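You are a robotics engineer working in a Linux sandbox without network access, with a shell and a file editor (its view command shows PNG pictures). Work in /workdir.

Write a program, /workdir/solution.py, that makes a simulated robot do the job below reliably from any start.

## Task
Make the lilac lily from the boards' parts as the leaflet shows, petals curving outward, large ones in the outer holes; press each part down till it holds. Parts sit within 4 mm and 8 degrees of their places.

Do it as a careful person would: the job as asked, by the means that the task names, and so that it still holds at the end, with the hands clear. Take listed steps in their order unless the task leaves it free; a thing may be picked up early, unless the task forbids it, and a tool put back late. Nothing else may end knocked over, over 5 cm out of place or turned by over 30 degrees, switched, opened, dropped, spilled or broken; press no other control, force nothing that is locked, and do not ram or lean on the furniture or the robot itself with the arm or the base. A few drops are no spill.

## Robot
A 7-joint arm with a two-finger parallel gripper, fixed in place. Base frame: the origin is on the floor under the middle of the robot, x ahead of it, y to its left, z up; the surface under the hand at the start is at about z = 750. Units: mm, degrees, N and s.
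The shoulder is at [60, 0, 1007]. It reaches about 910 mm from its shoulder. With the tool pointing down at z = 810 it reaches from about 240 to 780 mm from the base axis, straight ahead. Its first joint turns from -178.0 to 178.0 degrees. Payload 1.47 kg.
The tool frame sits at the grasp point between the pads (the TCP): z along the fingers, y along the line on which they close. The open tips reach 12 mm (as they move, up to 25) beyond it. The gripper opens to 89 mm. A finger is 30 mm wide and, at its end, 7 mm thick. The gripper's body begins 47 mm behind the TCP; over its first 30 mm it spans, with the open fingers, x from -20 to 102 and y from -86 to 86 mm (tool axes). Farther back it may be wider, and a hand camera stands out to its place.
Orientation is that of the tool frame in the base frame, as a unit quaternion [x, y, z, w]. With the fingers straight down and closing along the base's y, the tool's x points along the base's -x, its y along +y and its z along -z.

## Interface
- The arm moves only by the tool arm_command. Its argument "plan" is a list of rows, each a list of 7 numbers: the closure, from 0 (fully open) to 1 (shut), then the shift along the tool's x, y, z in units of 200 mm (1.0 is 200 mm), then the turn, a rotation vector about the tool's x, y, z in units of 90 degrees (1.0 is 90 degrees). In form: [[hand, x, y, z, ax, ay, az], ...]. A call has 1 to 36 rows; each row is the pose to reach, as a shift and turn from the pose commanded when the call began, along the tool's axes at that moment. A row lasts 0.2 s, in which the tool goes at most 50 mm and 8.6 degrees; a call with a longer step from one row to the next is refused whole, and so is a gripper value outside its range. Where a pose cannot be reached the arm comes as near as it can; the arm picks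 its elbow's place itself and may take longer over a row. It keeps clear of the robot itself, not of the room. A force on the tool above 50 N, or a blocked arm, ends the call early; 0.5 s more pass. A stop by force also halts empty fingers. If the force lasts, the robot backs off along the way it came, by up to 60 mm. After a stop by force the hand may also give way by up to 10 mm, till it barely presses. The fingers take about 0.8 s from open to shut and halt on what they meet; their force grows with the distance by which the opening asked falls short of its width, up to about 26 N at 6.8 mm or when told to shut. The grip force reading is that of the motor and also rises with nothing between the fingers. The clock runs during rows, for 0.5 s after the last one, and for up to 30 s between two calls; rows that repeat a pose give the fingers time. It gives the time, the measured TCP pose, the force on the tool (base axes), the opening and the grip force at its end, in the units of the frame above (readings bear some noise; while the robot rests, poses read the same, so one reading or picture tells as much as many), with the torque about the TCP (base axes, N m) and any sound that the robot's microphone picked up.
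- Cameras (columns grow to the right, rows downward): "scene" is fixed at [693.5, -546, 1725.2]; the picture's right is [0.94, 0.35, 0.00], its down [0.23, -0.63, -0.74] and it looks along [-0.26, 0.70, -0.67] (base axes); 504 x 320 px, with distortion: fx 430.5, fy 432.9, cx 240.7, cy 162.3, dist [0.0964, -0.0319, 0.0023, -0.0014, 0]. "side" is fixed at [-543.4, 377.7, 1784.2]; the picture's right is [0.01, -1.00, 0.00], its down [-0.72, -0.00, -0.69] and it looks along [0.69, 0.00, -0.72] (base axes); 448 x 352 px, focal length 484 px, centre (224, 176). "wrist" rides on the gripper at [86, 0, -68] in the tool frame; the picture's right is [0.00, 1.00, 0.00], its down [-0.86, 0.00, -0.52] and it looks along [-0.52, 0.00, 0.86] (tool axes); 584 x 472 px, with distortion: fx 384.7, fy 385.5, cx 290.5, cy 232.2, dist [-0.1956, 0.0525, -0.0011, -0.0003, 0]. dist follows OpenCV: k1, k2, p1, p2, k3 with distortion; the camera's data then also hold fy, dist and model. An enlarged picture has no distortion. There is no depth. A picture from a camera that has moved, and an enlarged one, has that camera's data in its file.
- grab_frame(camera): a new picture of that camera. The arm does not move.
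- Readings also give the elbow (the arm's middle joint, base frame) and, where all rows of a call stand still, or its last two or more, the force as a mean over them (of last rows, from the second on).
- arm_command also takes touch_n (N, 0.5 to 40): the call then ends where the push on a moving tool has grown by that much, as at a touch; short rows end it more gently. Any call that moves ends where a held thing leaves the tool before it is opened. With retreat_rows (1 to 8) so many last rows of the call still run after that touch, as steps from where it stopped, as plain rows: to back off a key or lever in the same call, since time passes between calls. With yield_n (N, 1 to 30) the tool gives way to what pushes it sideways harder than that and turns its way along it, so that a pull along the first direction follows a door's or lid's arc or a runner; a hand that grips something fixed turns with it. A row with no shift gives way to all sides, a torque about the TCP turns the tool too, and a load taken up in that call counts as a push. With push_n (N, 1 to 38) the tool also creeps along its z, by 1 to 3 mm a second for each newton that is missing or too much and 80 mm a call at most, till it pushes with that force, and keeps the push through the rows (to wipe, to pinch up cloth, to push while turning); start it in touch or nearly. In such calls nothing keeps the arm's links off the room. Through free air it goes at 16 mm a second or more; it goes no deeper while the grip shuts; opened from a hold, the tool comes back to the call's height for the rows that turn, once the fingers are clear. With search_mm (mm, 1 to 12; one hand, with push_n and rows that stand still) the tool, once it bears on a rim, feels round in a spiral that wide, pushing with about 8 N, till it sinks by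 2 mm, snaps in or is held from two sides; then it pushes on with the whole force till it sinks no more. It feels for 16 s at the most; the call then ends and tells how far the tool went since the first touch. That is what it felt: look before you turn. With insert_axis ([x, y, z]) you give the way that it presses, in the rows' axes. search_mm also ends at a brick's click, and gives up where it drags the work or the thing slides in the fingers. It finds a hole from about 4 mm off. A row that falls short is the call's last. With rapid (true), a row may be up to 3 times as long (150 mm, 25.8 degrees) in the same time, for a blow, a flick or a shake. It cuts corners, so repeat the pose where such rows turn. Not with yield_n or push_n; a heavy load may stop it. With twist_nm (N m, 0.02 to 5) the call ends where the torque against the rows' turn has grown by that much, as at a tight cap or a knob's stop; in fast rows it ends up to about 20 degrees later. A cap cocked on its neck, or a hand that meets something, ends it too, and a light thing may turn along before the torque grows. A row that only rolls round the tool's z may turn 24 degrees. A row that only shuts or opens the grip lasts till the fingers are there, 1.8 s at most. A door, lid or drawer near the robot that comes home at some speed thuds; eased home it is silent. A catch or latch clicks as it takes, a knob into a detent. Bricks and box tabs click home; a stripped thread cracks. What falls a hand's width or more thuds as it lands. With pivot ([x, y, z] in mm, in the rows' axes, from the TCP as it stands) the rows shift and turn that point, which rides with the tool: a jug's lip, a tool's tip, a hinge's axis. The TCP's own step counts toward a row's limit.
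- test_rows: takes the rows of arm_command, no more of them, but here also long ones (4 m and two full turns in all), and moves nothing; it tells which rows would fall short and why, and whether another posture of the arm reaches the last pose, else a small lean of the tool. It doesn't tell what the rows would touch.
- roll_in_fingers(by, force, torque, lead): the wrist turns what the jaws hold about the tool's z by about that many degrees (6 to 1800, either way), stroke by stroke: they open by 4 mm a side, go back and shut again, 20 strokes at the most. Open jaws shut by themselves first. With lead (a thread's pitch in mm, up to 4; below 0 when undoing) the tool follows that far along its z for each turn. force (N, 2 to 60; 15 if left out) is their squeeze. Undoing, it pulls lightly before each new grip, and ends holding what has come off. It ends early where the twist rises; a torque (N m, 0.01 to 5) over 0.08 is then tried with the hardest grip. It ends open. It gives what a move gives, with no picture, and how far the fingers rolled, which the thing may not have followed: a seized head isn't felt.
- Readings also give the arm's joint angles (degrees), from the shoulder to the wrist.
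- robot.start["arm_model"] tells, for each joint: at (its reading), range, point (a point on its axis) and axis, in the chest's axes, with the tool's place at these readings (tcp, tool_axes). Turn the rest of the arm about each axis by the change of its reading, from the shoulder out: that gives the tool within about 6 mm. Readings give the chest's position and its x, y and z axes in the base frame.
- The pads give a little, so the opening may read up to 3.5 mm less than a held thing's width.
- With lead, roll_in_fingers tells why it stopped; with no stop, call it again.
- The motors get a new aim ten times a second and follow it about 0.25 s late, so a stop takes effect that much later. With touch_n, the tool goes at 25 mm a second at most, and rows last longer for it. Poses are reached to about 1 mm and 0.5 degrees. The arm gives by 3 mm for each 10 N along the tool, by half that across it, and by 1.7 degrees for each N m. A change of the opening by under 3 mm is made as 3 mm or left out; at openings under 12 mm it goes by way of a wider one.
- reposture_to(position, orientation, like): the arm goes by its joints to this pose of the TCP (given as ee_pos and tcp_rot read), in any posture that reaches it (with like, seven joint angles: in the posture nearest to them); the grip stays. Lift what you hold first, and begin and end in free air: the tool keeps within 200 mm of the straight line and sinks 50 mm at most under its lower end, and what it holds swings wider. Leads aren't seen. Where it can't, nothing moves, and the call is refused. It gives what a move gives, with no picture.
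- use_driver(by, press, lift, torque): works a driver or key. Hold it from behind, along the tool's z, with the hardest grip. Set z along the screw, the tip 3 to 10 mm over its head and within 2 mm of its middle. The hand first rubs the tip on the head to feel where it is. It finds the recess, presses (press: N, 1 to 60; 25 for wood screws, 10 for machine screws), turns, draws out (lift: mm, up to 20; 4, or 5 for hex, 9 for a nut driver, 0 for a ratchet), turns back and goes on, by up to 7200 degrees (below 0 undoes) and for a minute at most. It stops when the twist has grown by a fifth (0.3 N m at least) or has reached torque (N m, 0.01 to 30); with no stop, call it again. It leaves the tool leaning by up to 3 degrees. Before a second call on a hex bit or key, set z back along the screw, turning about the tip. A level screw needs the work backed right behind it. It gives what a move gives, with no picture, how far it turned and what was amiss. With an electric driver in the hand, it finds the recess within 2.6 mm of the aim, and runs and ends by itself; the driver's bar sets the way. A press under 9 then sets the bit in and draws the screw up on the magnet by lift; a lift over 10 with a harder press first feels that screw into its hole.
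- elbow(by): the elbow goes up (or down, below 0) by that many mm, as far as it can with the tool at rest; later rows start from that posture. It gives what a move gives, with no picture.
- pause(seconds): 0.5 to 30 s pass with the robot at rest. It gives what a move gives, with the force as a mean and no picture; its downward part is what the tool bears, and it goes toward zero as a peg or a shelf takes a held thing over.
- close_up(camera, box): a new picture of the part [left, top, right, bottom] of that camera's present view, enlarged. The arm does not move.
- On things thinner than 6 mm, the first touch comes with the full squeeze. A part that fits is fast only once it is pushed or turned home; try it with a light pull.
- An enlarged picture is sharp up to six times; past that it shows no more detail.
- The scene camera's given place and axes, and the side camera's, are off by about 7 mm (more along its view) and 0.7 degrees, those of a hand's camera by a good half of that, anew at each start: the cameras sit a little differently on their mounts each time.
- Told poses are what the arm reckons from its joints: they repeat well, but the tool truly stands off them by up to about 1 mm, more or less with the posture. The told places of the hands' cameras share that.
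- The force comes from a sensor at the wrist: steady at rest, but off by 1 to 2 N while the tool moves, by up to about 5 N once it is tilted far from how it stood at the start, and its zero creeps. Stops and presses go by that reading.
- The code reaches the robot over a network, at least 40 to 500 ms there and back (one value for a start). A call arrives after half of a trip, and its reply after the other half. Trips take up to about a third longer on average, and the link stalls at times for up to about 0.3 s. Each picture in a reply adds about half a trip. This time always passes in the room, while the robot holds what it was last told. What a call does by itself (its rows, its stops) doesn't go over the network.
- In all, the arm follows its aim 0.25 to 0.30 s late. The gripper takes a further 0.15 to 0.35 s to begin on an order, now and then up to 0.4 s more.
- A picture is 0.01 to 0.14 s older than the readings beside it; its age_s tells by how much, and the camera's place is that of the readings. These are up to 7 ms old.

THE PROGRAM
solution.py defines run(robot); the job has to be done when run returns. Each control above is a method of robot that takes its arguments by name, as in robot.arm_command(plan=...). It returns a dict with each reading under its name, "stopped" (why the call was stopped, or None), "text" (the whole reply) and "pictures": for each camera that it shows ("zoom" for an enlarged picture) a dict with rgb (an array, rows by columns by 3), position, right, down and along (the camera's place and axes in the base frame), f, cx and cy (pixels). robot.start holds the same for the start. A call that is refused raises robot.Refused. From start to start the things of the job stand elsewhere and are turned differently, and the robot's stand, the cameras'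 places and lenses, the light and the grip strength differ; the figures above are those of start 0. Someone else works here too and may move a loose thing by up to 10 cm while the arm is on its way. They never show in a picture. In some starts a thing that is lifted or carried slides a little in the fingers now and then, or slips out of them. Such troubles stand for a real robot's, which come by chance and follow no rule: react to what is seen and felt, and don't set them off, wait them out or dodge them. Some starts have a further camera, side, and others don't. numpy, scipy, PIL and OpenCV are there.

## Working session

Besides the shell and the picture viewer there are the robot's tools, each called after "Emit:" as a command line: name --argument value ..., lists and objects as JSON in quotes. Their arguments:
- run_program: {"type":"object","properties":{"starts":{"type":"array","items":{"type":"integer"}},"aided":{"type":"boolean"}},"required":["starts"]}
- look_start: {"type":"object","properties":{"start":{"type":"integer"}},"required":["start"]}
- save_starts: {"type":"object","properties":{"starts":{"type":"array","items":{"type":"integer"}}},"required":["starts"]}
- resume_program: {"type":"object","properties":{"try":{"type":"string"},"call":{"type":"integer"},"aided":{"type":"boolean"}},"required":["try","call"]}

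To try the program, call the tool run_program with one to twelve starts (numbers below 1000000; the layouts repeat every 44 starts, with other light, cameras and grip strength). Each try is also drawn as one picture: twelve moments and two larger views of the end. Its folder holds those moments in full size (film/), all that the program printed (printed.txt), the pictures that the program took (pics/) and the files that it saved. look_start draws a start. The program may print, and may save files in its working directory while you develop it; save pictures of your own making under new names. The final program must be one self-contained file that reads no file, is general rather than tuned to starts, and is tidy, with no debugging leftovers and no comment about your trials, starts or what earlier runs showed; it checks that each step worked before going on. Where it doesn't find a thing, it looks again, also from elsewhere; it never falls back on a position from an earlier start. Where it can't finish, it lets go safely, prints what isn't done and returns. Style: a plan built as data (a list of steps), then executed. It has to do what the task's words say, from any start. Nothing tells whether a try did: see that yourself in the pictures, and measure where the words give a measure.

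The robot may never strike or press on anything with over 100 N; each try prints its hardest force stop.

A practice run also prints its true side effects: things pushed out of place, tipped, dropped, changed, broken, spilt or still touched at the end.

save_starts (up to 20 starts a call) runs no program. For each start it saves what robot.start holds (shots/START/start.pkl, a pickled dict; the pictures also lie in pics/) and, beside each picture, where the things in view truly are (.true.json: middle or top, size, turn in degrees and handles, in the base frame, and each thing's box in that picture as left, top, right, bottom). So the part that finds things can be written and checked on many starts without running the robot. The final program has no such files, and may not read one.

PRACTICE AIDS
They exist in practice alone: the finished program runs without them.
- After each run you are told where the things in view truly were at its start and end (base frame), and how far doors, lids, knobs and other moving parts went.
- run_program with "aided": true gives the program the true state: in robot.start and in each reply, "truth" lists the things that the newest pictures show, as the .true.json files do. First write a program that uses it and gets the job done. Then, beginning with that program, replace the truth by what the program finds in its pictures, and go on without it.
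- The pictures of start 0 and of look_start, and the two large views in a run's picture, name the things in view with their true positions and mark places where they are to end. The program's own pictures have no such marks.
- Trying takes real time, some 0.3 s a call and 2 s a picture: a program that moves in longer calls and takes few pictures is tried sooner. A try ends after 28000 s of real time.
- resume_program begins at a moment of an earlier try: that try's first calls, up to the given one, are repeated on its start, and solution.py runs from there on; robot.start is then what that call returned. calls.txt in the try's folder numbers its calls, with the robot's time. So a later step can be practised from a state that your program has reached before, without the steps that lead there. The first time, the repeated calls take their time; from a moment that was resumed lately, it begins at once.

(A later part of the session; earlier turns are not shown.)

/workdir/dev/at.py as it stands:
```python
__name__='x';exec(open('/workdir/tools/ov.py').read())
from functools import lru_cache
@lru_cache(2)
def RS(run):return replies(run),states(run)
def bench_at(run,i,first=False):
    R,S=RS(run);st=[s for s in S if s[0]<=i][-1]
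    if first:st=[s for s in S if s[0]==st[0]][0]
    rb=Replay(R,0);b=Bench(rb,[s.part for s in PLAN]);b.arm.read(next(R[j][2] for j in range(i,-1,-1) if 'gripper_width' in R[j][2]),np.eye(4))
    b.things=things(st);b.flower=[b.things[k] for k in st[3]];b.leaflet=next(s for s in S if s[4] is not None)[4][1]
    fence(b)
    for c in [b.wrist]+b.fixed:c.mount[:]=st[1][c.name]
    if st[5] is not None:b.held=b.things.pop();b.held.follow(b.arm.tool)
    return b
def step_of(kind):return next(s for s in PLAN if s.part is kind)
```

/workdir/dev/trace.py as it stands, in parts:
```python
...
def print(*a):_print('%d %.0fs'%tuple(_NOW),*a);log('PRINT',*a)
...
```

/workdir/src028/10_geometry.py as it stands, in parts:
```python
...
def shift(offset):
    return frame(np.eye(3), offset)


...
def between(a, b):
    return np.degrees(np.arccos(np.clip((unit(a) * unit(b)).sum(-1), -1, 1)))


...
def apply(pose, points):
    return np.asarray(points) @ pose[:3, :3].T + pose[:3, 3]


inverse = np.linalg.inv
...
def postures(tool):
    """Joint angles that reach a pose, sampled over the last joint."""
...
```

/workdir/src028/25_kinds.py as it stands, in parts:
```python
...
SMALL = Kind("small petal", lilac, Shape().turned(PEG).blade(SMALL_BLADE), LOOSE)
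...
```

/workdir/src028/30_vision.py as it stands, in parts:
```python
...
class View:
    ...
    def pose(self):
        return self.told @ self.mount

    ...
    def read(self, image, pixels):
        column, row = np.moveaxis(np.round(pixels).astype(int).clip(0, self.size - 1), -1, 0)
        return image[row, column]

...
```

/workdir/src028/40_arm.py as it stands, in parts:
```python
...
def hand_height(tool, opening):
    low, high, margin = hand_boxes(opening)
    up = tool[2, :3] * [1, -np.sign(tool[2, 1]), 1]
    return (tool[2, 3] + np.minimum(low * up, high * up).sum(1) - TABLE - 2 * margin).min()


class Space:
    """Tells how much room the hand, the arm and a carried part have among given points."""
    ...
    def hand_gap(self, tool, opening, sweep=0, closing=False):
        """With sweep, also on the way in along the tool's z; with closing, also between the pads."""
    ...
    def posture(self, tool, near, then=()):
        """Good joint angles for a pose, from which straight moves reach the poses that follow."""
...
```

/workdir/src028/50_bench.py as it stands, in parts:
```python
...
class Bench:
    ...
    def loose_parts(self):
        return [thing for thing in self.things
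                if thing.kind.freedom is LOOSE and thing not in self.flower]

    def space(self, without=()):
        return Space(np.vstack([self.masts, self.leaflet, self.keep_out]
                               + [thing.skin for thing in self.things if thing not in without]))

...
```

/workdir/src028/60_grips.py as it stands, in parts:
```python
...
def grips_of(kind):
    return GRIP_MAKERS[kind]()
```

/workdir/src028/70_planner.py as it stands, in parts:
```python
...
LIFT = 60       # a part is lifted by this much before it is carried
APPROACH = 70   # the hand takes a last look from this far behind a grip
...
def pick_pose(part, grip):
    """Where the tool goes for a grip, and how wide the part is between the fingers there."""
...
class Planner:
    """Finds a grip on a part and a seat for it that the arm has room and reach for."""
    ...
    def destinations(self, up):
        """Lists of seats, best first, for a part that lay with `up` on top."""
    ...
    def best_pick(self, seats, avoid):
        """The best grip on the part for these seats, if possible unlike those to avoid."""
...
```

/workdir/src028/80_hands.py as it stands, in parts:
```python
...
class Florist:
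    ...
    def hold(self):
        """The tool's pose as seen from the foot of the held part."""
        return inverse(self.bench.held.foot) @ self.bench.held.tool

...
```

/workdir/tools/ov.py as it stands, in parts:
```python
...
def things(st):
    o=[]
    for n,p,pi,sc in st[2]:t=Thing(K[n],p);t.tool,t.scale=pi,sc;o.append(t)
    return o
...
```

View /workdir/view/m.png

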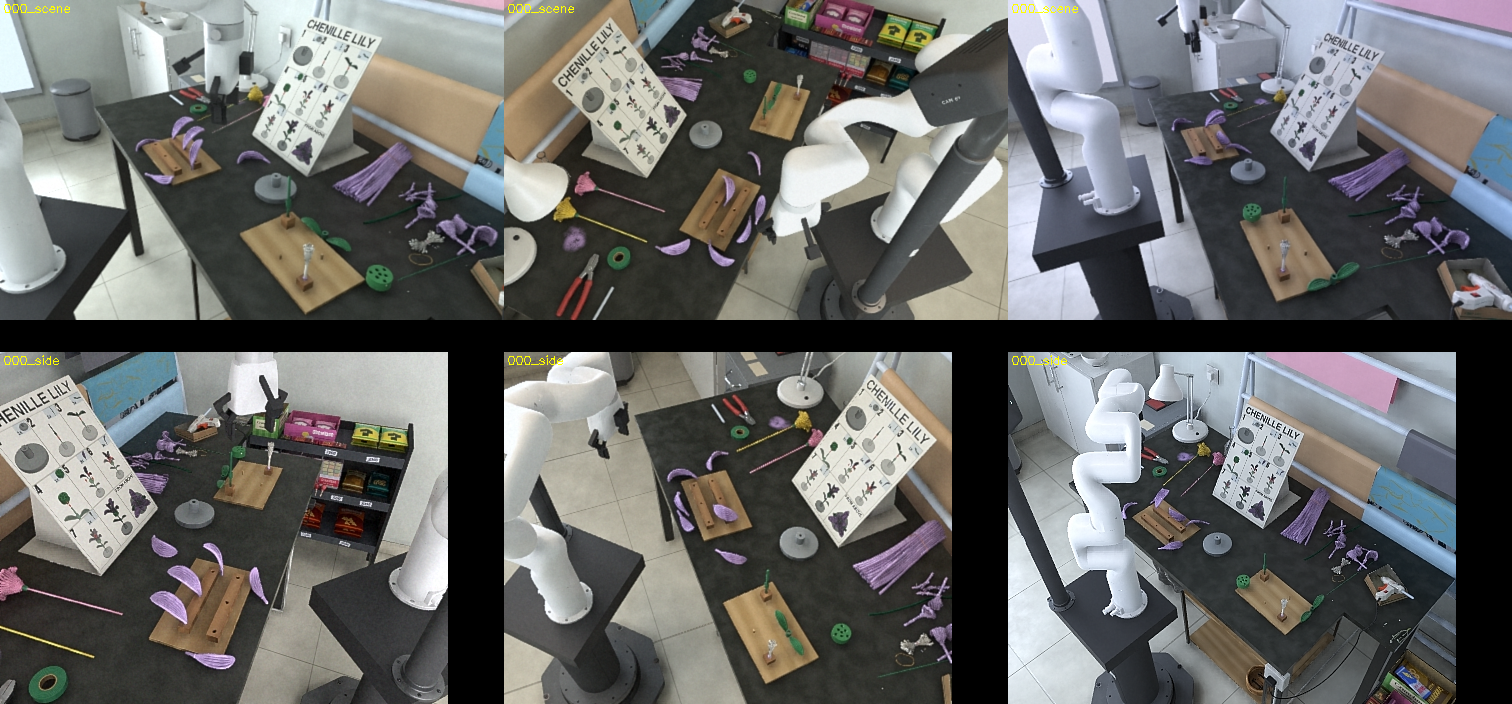

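```bash
cd /workdir && for r in 024 025 026 027 028; do python tools/tr.py "$r*" 2>/dev/null | grep -E "==|REST|not in the fingers|up\[-?[0-9]+ [89][0-9] " | cut -c1-260; done; grep -c "held thing left" runs/02[4-8]*/log.txt
```

```text
== 024_start0
57 leaf c14 up[0 1 100] h[0 0 30] w14.0 t0: 12.0/0.8 m.80 [0 -1 0 0 0 0] !84 leaf pair: it is not in the fingers !84 no leaf pair could be gripped !84 Not done: leaf pair, calyx, large petal, large petal, large petal, small petal, small petal, small petal, sta
== 024_start13
57 leaf c12 up[-1 0 100] h[0 0 30] w14.0 t1: LEFT !82 leaf pair: it is not in the fingers
187 large c43 up[68 -40 62] h[19 21 63] w8.8 t5: 7.2/8.3 m [0 0 0 0 0 0] |197 REST => F up[51 -81 30]
213 large c48 up[-43 -64 63] h[0 23 88] w37.3 t39: F7@221 !225 large petal: it sits askew in the fingers |229 REST 5.1/26.1 m.31 [0 0 0 0 0 0] => F up[-22 -90 37]
245 large c43 up[-91 -26 32] h[-19 28 68] w8.0 t3: 7.2/6.1 m [0 0 0 0 0 0] |255 REST => F up[-35 -67 65]
263 large c67 up[-35 -67 65] h[-24 27 70] w7.5 t19: F7@271 8.0/9.3 m [0 0 0 0 0 0] |273 REST => F up[-36 -67 65]
281 large c74 up[-36 -67 65] h[0 -8 62] w36.3 t25: LEFT !304 large petal: it is not in the fingers
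304 large c76 up[-38 -66 65] h[-24 27 70] w7.5 t18: F8@312 7.2/11.0 m.06 [0 0 0 0 0 0] |314 REST => F up[-38 -66 64]
322 large c73 up[-38 -66 64] h[-24 27 70] w7.5 t19: F9@330 7.2/10.0 m [0 0 0 0 0 0] |332 REST => F up[-42 -66 63]
340 large c66 up[-42 -66 63] h[-27 19 66] w7.5 t9: F14@348 7.7/7.2 m [0 0 0 0 0 0] |350 REST => F up[-65 -40 64]
358 large c46 up[-65 -40 64] h[-19 21 63] w8.8 t6: 7.2/6.9 m [0 0 0 0 0 0] |368 REST => F up[-66 -38 64]
376 large c45 up[-66 -38 64] h[-19 21 63] w8.8 t8: 7.2/8.4 m [0 0 0 0 0 0] |386 REST => F up[-65 -40 65]
394 large c47 up[-65 -40 65] h[-19 21 63] w8.8 t7: 7.2/7.7 m [0 0 0 0 0 0] |404 REST => F up[-66 -40 64]
412 large c48 up[-66 -40 64] h[-19 21 63] w8.8 t6: 7.2/7.2 m [0 0 0 0 0 0] |422 REST => F up[-66 -40 63]
430 large c49 up[-66 -40 63] h[-19 21 63] w8.8 t6: 6.1/4.0 m [0 0 0 0 0 0] |440 REST => F up[-67 -40 63]
448 large c49 up[-67 -40 63] h[-19 21 63] w8.8 t6: 7.2/7.1 m [0 0 0 0 0 0] |458 REST => F up[-67 -40 63]
466 large c50 up[-67 -40 63] h[-19 21 63] w8.8 t6: 7.2/7.7 m [0 0 0 0 0 0] |476 REST => F up[-67 -41 62]
484 large c50 up[-67 -41 62] h[-19 21 63] w8.8 t5: 7.2/7.5 m [0 0 0 0 0 0] |494 REST => F up[-67 -40 63]
502 large c49 up[-67 -40 63] h[-19 21 63] w8.8 t6: 7.2/7.5 m [0 0 0 0 0 0] |512 REST !517 time limit
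== 024_start17
176 large c49 up[-91 -23 33] h[-22 28 69] w8.0 t1: 6.8/9.9 m [0 0 0 0 0 0] |186 REST => F up[-65 -65 39]
194 large c48 up[-65 -65 39] h[-19 21 63] w8.8 t16: 6.8/9.8 m [0 0 0 0 0 0] |204 REST => F up[-52 -64 56]
244 large c55 up[-91 -27 32] h[-16 23 62] w9.9 t0: 6.8/8.5 m [0 0 0 0 0 0] |256 REST => F up[-93 -10 34]
272 large c56 up[-54 -39 75] h[-19 28 68] w8.0 t4: 6.8/9.4 m [0 0 0 0 0 0] |283 REST => F up[-10 -69 71]
301 large c40 up[12 -66 74] h[0 36 92] w37.2 t42: 18.7/23.2 m.65 [0 -2 -1 -2 2 4] |316 HOME 18.7/23.5 m.77 [0 -2 0 -5 1 2] press press !332 large petal: it did not snap in |333 HOME 18.0/21.4 m.69 [0 -1 0 -1 3 2] SEARCH 18.0/21.9 m.60 [-1 0 -2 0 7 3] press pre
380 large c47 up[92 -22 32] h[16 29 66] w10.2 t1: 6.8/8.2 m [0 0 0 0 0 0] |390 REST => F up[80 -53 28]
439 small c70 up[-83 -51 22] h[-16 6 62] w8.8 t2: 6.1/9.8 m [0 0 0 0 0 0] |451 REST => F up[21 -89 41]
== 024_start23
57 leaf c84 up[0 97 25] h[28 23 23] w7.2 t5: 5.1/26.3 m.50 [0 0 0 -3 -1 7] |71 HOME 4.8/26.0 m.58 [-1 -2 1 -6 1 6] SEARCH => T up[0 1 100] ***109.9s
123 large c41 up[-98 -14 17] h[-19 28 68] w8.0 t2: 7.6/8.5 m [0 0 0 0 0 0] !144 large petal: it is not in the fingers
144 large c48 up[-85 -50 19] h[-16 29 66] w10.2 t20: 7.2/7.7 m [0 0 0 0 0 0] |154 REST => F up[-97 -19 15]
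170 large c53 up[-43 -66 62] h[0 30 92] w37.3 t40: 17.3/27.6 m.78 [0 0 2 -3 -1 3] !197 large petal: it is not in the fingers
197 large c50 up[-91 -25 32] h[-19 21 63] w8.8 t1: 7.2/7.8 m.00 [0 0 0 0 0 0] |207 REST => F up[-63 -66 41]
215 large c52 up[-63 -66 41] h[-19 28 68] w8.0 t23: 7.2/9.4 m [0 0 0 0 0 0] |225 REST => F up[-43 -67 61]
233 large c41 up[-43 -67 61] h[0 23 88] w37.3 t41: 18.1/28.2 m.73 [-4 -1 5 -4 4 2] |246 HOME press press !262 large petal: it did not snap in |263 HOME !267 large petal: it sits askew in the fingers |269 REST => F up[46 -63 63]
285 large c52 up[48 -66 58] h[22 28 69] w8.0 t19: F8@293 8.0/10.8 m [0 0 0 0 0 0] |295 REST => F up[67 -64 37]
337 large c58 up[-92 -25 32] h[-19 21 63] w8.8 t1: 6.8/10.0 m [0 0 0 0 0 0] |351 REST => F up[-46 -65 60]
359 large c47 up[-46 -65 60] h[0 26 87] w37.3 t32: !374 large petal: it sits askew in the fingers |376 REST 6.5/27.6 m.10 [0 0 0 0 0 0] => F up[22 -64 74]
393 large c60 up[-87 -39 30] h[-16 29 66] w10.2 t11: 7.6/7.9 m [0 0 0 0 0 0] |407 REST => F up[-93 -27 25]
424 large c48 up[-62 -68 40] h[-22 21 64] w7.9 t18: F11@432 7.6/8.0 m [0 0 0 0 0 0] |434 REST => F up[-39 -67 63]
442 large c42 up[-39 -67 63] h[0 23 88] w37.3 t39: 18.1/28.4 m.72 [-1 -1 2 -5 1 1] |455 HOME SEARCH !466 large petal: it sits askew in the fingers |467 REST => F up[18 -78 60]
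== 025_start0
26 large c48 up[-83 -45 34] h[-20 22 65] w11.4 t31: 6.0/15.6 m.73 [-4 -3 2 -12 7 -3] |40 REST 5.5/15.4 m.80 [-1 -3 -1 -14 3 -6] => F up[-90 -28 33]
51 small c50 up[90 -40 19] h[22 7 73] w9.1 t26: 5.3/8.7 m.74 [-1 1 2 5 3 -2] |64 STAND !81 it is not in the fingers
81 large c47 up[-90 -28 33] h[-15 21 62] w12.7 t23: 6.7/7.7 m.73 [-1 -2 2 -7 0 -5] |94 REST 6.7/7.7 m.79 [0 -3 1 -11 -1 -5] => F up[-91 -26 32]
105 small c53 up[-87 -46 20] h[-22 4 67] w8.7 t24: 4.3/15.3 m.69 [0 -2 1 -2 1 3] |121 STAND !137 it is not in the fingers
180 small c56 up[-84 -50 22] h[-18 10 69] w9.1 t27: 5.3/11.9 m.66 [2 -2 0 -3 -1 3] |197 STAND LEFT !202 it sits askew in the fingers |206 REST !218 it is not in the fingers
218 small c83 up[-37 58 -73] h[-25 8 24] w6.9 t30: !239 it is not in the fingers
277 small c110 up[86 -43 26] h[27 4 71] w6.8 t0: 4.1/16.2 m.50 [-3 0 4 2 15 -6] |295 STAND !311 it is not in the fingers
== 025_start13
68 small c56 up[-100 -2 4] h[-25 4 68] w6.3 t22: 4.5/17.2 m.73 [-1 -1 1 -1 1 1] |83 STAND !99 it is not in the fingers
179 small c82 up[-64 -75 20] h[-25 8 74] w6.9 t38: 5.6/8.7 m.63 [1 -1 -4 -3 7 3] |197 STAND !215 it is not in the fingers !215 no large petal could be found !215 no small petal could be gripped !215 no large petal could be found !215 no small petal could be gr
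== 025_start17
74 small c57 up[-79 -52 32] h[-22 7 73] w9.1 t23: 5.1/10.6 m.86 [-2 -3 -3 -9 11 -2] |89 REST => F up[-83 -52 21]
100 large c62 up[-92 -22 32] h[-25 23 68] w7.1 t22: 6.5/9.0 m.57 [0 0 -2 -8 -4 0] |114 STAND !132 it is not in the fingers
144 large c101 up[-31 51 -80] h[-15 2 30] w10.4 t36: F18@153 5.4/12.8 m.06 [0 0 0 0 0 0] |156 REST => F up[-68 -55 49]
172 small c66 up[-83 -52 21] h[-22 7 73] w9.1 t29: 4.4/15.3 m.83 [0 -2 2 -6 0 -1] |185 REST 4.4/15.5 m.87 [1 -2 2 -10 -1 -1] => F up[-83 -51 21]
196 large c53 up[-91 -25 33] h[-15 21 62] w12.7 t22: 6.5/9.6 m.81 [0 -4 0 -9 2 -2] |210 REST => F up[-91 -28 30]
229 small c60 up[-83 -51 21] h[-22 4 67] w8.7 t25: 5.1/11.2 m.86 [-1 -1 0 -4 0 1] |244 STAND !262 it is not in the fingers
302 small c85 up[-84 -51 21] h[-18 4 57] w8.6 t21: 4.4/16.9 m.82 [0 0 1 2 2 -3] |317 REST => F up[-81 -53 23]
== 025_start23
26 large c50 up[-98 -14 17] h[-22 29 71] w7.9 t25: 6.1/11.3 m.78 [1 -2 0 -18 -1 -5] |42 STAND !62 it is not in the fingers
94 large c92 up[-91 -26 33] h[-22 43 75] w8.3 t10: 8.0/15.2 m.80 [-1 -1 0 -5 3 2] |112 STAND !128 it is not in the fingers
128 small c59 up[-83 -51 22] h[-22 7 73] w9.1 t28: 4.8/10.4 m.84 [1 -2 1 -9 -2 -1] |142 STAND !159 it is not in the fingers
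159 large c43 up[-84 -30 46] h[-22 6 51] w7.5 t32: 6.1/11.3 m.00 [0 0 0 0 0 0] |169 REST => F up[-91 -25 33]
177 small c65 up[-97 -16 20] h[-18 13 75] w11.5 t21: 6.1/10.2 m.86 [0 -1 2 -4 1 1] |192 STAND !209 it is not in the fingers
209 large c51 up[-91 -25 33] h[-15 21 62] w12.7 t22: 6.8/9.8 m.70 [0 -1 2 -10 2 -2] |223 REST => F up[-91 -25 33]
234 small c85 up[-51 86 -4] h[-15 24 81] w11.4 t26: 6.8/9.2 m.78 [-1 0 8 -2 19 7] |250 STAND !267 it is not in the fingers
307 small c159 up[0 97 -25] h[0 39 79] w26.1 t15: 12.0/28.1 m.82 [0 0 1 -1 -3 1] |328 REST !332 it sits askew in the fingers
== 026_start0
26 large c48 up[-83 -45 34] h[-20 22 65] w11.4 t31: LEFT 8.9/1.2 m.77 [-2 -3 2 -13 2 -6] |41 REST => F up[-90 -27 34]
130 small c51 up[-86 -48 20] h[-22 4 67] w8.7 t25: 7.2/2.7 m.75 [-2 -2 1 -4 0 0] |143 REST => F up[-83 -52 21]
154 large c52 up[-74 -54 40] h[-22 22 66] w7.7 t33: F7@162 7.2/3.6 m.51 [3 -2 -4 -7 -5 -1] |170 STAND 7.2/3.7 m.70 [4 -5 2 -16 -7 -3] 7.2/3.6 m.56 [4 -6 3 -20 -8 -3] !187 it could not be lined up |188 STAND SEARCH 7.2/4.1 m.41 [-2 -6 0 -18 1 -10] !199 it did n
252 large c53 up[83 -40 39] h[22 29 71] w7.9 t30: LEFT !276 it is not in the fingers
276 small c62 up[-83 -52 21] h[-22 4 67] w8.7 t25: 7.2/2.7 m.78 [-1 -2 0 -6 -1 0] |293 REST 6.7/1.7 m.70 [-1 -4 1 -10 -2 1] => F up[-82 -52 23]
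== 026_start13
161 small c62 up[-82 -53 21] h[-22 7 73] w9.1 t29: 7.2/1.9 m.81 [0 -2 2 -10 -3 -6] |179 STAND SEARCH !201 it is not in the fingers !201 no large petal could be found
201 small c85 up[6 76 -64] h[25 7 24] w7.3 t43: !222 it is not in the fingers !222 no large petal could be found !222 no small petal could be gripped
== 026_start17
34 large c53 up[-91 -25 33] h[-15 21 62] w12.7 t22: 9.9/2.4 m.85 [0 -2 1 -10 -1 -4] |48 REST => F up[-91 -25 32]
112 large c52 up[-91 -25 32] h[-15 15 57] w12.2 t20: LEFT !136 it is not in the fingers
136 small c57 up[-84 -51 21] h[-22 4 67] w8.7 t24: 7.1/3.1 m.67 [-1 -1 1 -5 0 1] |149 REST => F up[-83 -52 21]
160 large c54 up[-91 -26 33] h[-15 28 66] w10.4 t25: 8.8/4.3 m.87 [2 -2 -1 -10 -1 -6] !187 it is not in the fingers
230 large c49 up[-91 -25 33] h[-22 29 71] w7.9 t25: LEFT !254 it is not in the fingers
286 large c51 up[92 -22 32] h[15 21 62] w12.7 t21: LEFT !311 it is not in the fingers !311 no small petal could be gripped
== 026_start23
90 large c69 up[-91 -25 32] h[-15 15 57] w12.2 t20: 9.7/2.7 m.79 [1 -4 2 -9 -3 -3] |106 REST => F up[-100 8 -4]
117 small c63 up[-55 -60 58] h[0 -2 85] w27.1 t37: 12.7/28.0 m.89 [0 0 2 -3 1 -4] |135 STAND !139 it sits askew in the fingers |144 REST => F up[-84 -51 21]
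220 small c70 up[-83 -52 21] h[-22 4 67] w8.7 t25: LEFT !245 it is not in the fingers
== 027_start13
180 large c61 up[68 -40 62] h[14 25 62] w13.3 t21: 5.1/26.8 m.90 [-4 -2 -5 1 16 -2] |196 REST => F up[92 -24 31]
293 large c39 up[92 -24 31] h[19 13 49] w11.5 t6: 4.8/26.5 m [0 0 0 0 0 0] |309 REST => F up[93 -21 31]
317 large c75 up[93 -21 31] h[15 36 68] w13.2 t26: 6.1/27.3 m.84 [-1 0 -2 0 2 -2] |336 REST => F up[92 -23 31]
== 027_start19
267 small c66 up[-77 -54 33] h[-19 10 67] w11.6 t24: 4.3/23.8 m.79 [-4 0 -2 -3 7 4] |285 REST => F up[-95 -24 20]
304 small c64 up[-95 -24 20] h[-17 15 73] w11.7 t22: 5.6/25.0 m.86 [3 -1 1 -2 -1 6] |322 REST => F up[-64 -71 30]
416 small c52 up[-98 -16 6] h[-24 6 57] w11.7 t23: 4.3/24.5 m [0 0 0 0 0 0] |431 REST => F up[-89 -37 28]
439 small c53 up[-89 -37 28] h[-15 4 53] w9.7 t22: 4.3/23.9 m.88 [-5 -1 -3 -1 13 1] |455 REST => F up[-84 -50 21]
540 small c102 up[-49 -81 32] h[-21 -1 67] w8.6 t56: F9@551 F9@552 4.0/23.4 m [0 0 0 0 0 0] |559 REST => F up[-82 -52 21]
== 027_start23
61 leaf c94 up[0 -97 25] h[50 -22 38] w8.6 t38: 3.6/25.3 m [0 0 0 0 0 0] |74 REST => F up[11 -34 93]
90 leaf c112 up[0 98 19] h[-39 23 19] w9.0 t16: 7.2/6.7 m.71 [-1 -3 0 -5 3 -10] |107 HOME => T up[0 0 100] ***137.4s
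231 large c40 up[-83 -31 46] h[-26 -4 43] w7.7 t0: 4.0/25.5 m [0 0 0 0 0 0] |245 REST => F up[-68 -52 52]
253 large c68 up[-68 -52 52] h[-14 19 57] w12.6 t28: 4.8/26.2 m.76 [-6 1 -6 -2 20 1] |270 REST => F up[-96 -23 14]
358 large c52 up[-92 -24 32] h[-15 13 50] w12.2 t29: 5.1/26.7 m [0 0 0 0 0 0] |372 REST => F up[-82 -40 42]
449 large c107 up[15 78 -61] h[14 11 0] w6.5 t56: 2.5/24.2 m [0 0 0 0 0 0] |465 REST => F up[88 -33 34]
623 small c81 up[0 97 -25] h[0 25 84] w27.1 t44: 12.7/28.2 m.92 [1 2 1 2 0 -4] |641 STAND !644 small petal: it sits askew in the fingers |647 REST => F up[5 49 87]
663 small c81 up[9 78 -62] h[12 12 -6] w5.9 t38: 2.9/24.7 m [0 0 0 0 0 0] |682 REST => F up[50 87 -7]
698 small c69 up[0 97 -25] h[13 46 84] w11.7 t30: !699 small petal: the arm was stopped on its way
699 small c69 up[0 97 -25] h[13 46 84] w11.7 t30: !700 small petal: the arm was stopped on its way
700 small c69 up[0 97 -25] h[13 46 84] w11.7 t30: !701 small petal: the arm was stopped on its way
701 small c69 up[0 97 -25] h[13 46 84] w11.7 t30: !702 small petal: the arm was stopped on its way
702 small c68 up[0 97 -25] h[13 46 84] w11.7 t30: !703 small petal: the arm was stopped on its way
703 small c68 up[0 97 -25] h[13 46 84] w11.7 t30: !704 small petal: the arm was stopped on its way
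704 small c68 up[0 97 -25] h[13 46 84] w11.7 t30: !705 small petal: the arm was stopped on its way
705 small c68 up[0 97 -25] h[13 46 84] w11.7 t30: !706 small petal: the arm was stopped on its way
706 small c68 up[0 97 -25] h[13 46 84] w11.7 t30: !707 small petal: the arm was stopped on its way
707 small c68 up[0 97 -25] h[13 46 84] w11.7 t30: !723 small petal: the fingers met something
723 small c145 up[0 97 -25] h[0 39 79] w26.1 t15: 12.3/28.1 m.70 [0 1 1 -1 -2 -2] |741 STAND 12.3/28.1 m.81 [1 2 0 3 -3 -3] => T up[1 -10 100]
797 small c73 up[-97 -17 20] h[-25 13 61] w14.2 t38: 2.9/24.5 m [0 0 0 0 0 0] |811 REST => F up[-73 -62 27]
961 stamen c26 up[0 0 100] h[0 0 105] w19.8 t0: 19.9/28.4 m.42 [1 0 1 0 0 -1] |980 HOME !983 stamen bunch: it sits askew in the fingers |988 REST => F up[4 2 100]
1060 stamen c24 up[-5 -1 100] h[-3 -2 104] w19.8 t12: 20.7/28.4 m.44 [-1 -1 1 -1 1 -2] |1078 HOME !1081 stamen bunch: it sits askew in the fingers |1086 REST => F up[-54 -19 82]
1136 stamen c34 up[-94 -22 24] h[-17 -4 45] w5.1 t0: 5.5/26.5 m [0 0 0 0 0 0] |1149 REST => T up[-97 -23 6]
1157 stamen c62 up[-97 -23 6] h[-21 -4 99] w21.7 t25: 23.6/28.0 m [0 0 0 0 0 0] |1172 REST => F up[-98 -20 -9]
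== 027_start7
62 leaf c51 up[0 -2 100] h[68 3 35] w20.4 t0: 13.1/27.5 m [0 0 0 0 0 0] |77 REST => F up[5 -2 100]
120 calyx c16 up[-2 0 100] h[-1 3 41] w45.9 t15: !144 calyx: it is not in the fingers
548 small c64 up[1 97 -25] h[9 48 87] w10.8 t38: 3.5/25.4 m [0 0 0 0 0 0] |564 REST !569 small petal: it could not be lined up |572 REST !577 small petal: it could not be lined up |579 REST !584 small petal: it could not be lined up |588 REST !601 small petal:
601 small c72 up[1 97 -24] h[12 45 86] w9.9 t30: F11@611 3.5/25.2 m [0 0 0 0 0 0] |617 REST => F up[49 22 84]
== 028_start10
== 028_start17
528 small c43 up[-84 -51 21] h[-17 5 55] w9.6 t3: 4.4/25.9 m [0 0 0 0 0 0] |543 REST => F up[-83 -51 22]
== 028_start24
365 small c96 up[36 91 -18] h[16 45 89] w10.6 t38: 3.6/25.8 m [0 0 0 0 0 0] |381 REST => F up[90 -38 19]
439 small c66 up[2 -11 99] h[0 13 92] w27.1 t9: 12.8/27.7 m.91 [0 0 1 -1 0 0] !473 small petal: it is not in the fingers
551 small c90 up[0 97 -25] h[3 50 92] w9.3 t38: 3.2/24.8 m [0 0 0 0 0 0] THUD !578 small petal: it is not in the fingers !650 no small petal could be found !651 Not done: small petal, stamen bunch
== 028_start7
525 large c77 up[-74 -33 59] h[-20 28 65] w13.3 t20: 4.5/25.9 m.79 [-3 -2 5 -3 -1 11] |544 STAND !551 large petal: its seat has been moved |554 STAND LEFT !574 large petal: it is not in the fingers
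853 small c75 up[1 97 -26] h[9 48 87] w10.9 t38: F7@863 3.5/25.0 m [0 0 0 0 0 0] !881 small petal: it is not in the fingers
957 small c36 up[-86 -50 10] h[-26 2 72] w6.1 t0: 3.8/25.4 m [0 0 0 0 0 0] |974 REST => F up[-82 -52 23]
runs/024_start0/log.txt:1
runs/024_start13/log.txt:3
runs/024_start17/log.txt:0
runs/024_start23/log.txt:2
runs/025_start0/log.txt:1
runs/025_start13/log.txt:0
runs/025_start17/log.txt:0
runs/025_start23/log.txt:0
runs/026_start0/log.txt:2
runs/026_start13/log.txt:0
runs/026_start17/log.txt:4
runs/026_start23/log.txt:1
runs/027_start13/log.txt:0
runs/027_start19/log.txt:0
runs/027_start23/log.txt:0
runs/027_start7/log.txt:1
runs/028_start10/log.txt:1
runs/028_start17/log.txt:1
runs/028_start24/log.txt:3
runs/028_start7/log.txt:2
```

```bash
cd /workdir && cat > /tmp/r.py <<'E'
exec(open('/workdir/dev/at.py').read())
from collections import Counter
b=bench_at('028_start17',646);part=[p for p in b.loose_parts() if p.kind is SMALL][0];P=Planner(b,step_of(SMALL),part)
print([(t.kind.name,t.middle) for t in b.things[:3]],apply(inverse(b.row),part.middle))
def why(P,gs):
    C=Counter();part=P.part
    for g in gs:
        t=part.pose@g.hold
        if between(t[:3,2],-Z)>65 or abs(t[2,1])>(.85 if g.rolls else .7):continue
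        tool,w=pick_pose(part,g);o=w+8;k='F' if g.rolls else 'E'
        if min(hand_height(tool,o),hand_height(tool,.7*g.width))<1.5:C[k+'table']+=1
        elif P.space.hand_gap(tool,o,APPROACH,closing=True)<1.5 or P.space.hand_gap(tool,.7*g.width)<1.5:C[k+min(b.things,key=lambda t:99 if t is part else Space(t.skin).hand_gap(tool,o,APPROACH,closing=True)).kind.name]+=1
        elif P.own.hand_gap(inverse(part.pose)@tool,o)<1.5:C[k+'own']+=1
        elif P.space.posture(tool@shift(-APPROACH*Z),b.arm.joints,[tool,shift(LIFT*Z)@tool]) is None:C[k+'ik%d'%(len(postures(tool))>0)]+=1
        else:C[k+'OK']+=1
    return C
print(why(P,grips_of(SMALL)),why(P,P.rough_grips))
for s in P.destinations(part.pose[2,:3]):
    p=P.best_pick(s,[]) if s else None
    print(len(s),p and (p.cost,p.grip.cost,p.grip.hold[:3,3]),P.trials,s and (s[0].pose[:3,3],s[-1].pose[:3,3]))
E
OMP_NUM_THREADS=1 python /tmp/r.py | cut -c1-350 | head -70; ls runs/028_start17/ runs/028_start17/film
```

```text
[('petal board', array([370.4, 188. , 763.3])), ('stem board', array([ 418.9, -346.5,  759.4])), ('holder', array([450.3, -35.5, 767.5]))] [-163.1  -69.9   11.6]
Counter({'Etable': 320, 'Fpetal board': 163, 'Flarge petal': 93, 'Ftable': 52, 'Fcalyx': 29, 'Fik1': 1}) Counter({'Etable': 2775, 'Epetal board': 207, 'Elarge petal': 29, 'Eleaf pair': 10, 'Eik1': 7, 'Ecalyx': 6, 'Eik0': 4})
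1 None 0 (array([440.2, -31.3, 915.9]), array([440.2, -31.3, 915.9]))
126 None 0 (array([ 452.9, -265.2,  768.7]), array([333.6, 112.6, 759.8]))
0 None 0 []
0 None 0 []
48 None 0 (array([288.4, 424.5, 752.8]), array([355.8, 449.4, 776.8]))
runs/028_start17/:
calls.txt
film
film.png
log.txt
pics
printed.txt
replies.pkl
solution.py
states.pkl

runs/028_start17/film:
00_0s.png
01_24s.png
02_81s.png
03_117s.png
04_151s.png
05_189s.png
06_237s.png
07_297s.png
08_367s.png
09_510s.png
10_628s.png
11_750s.png
```

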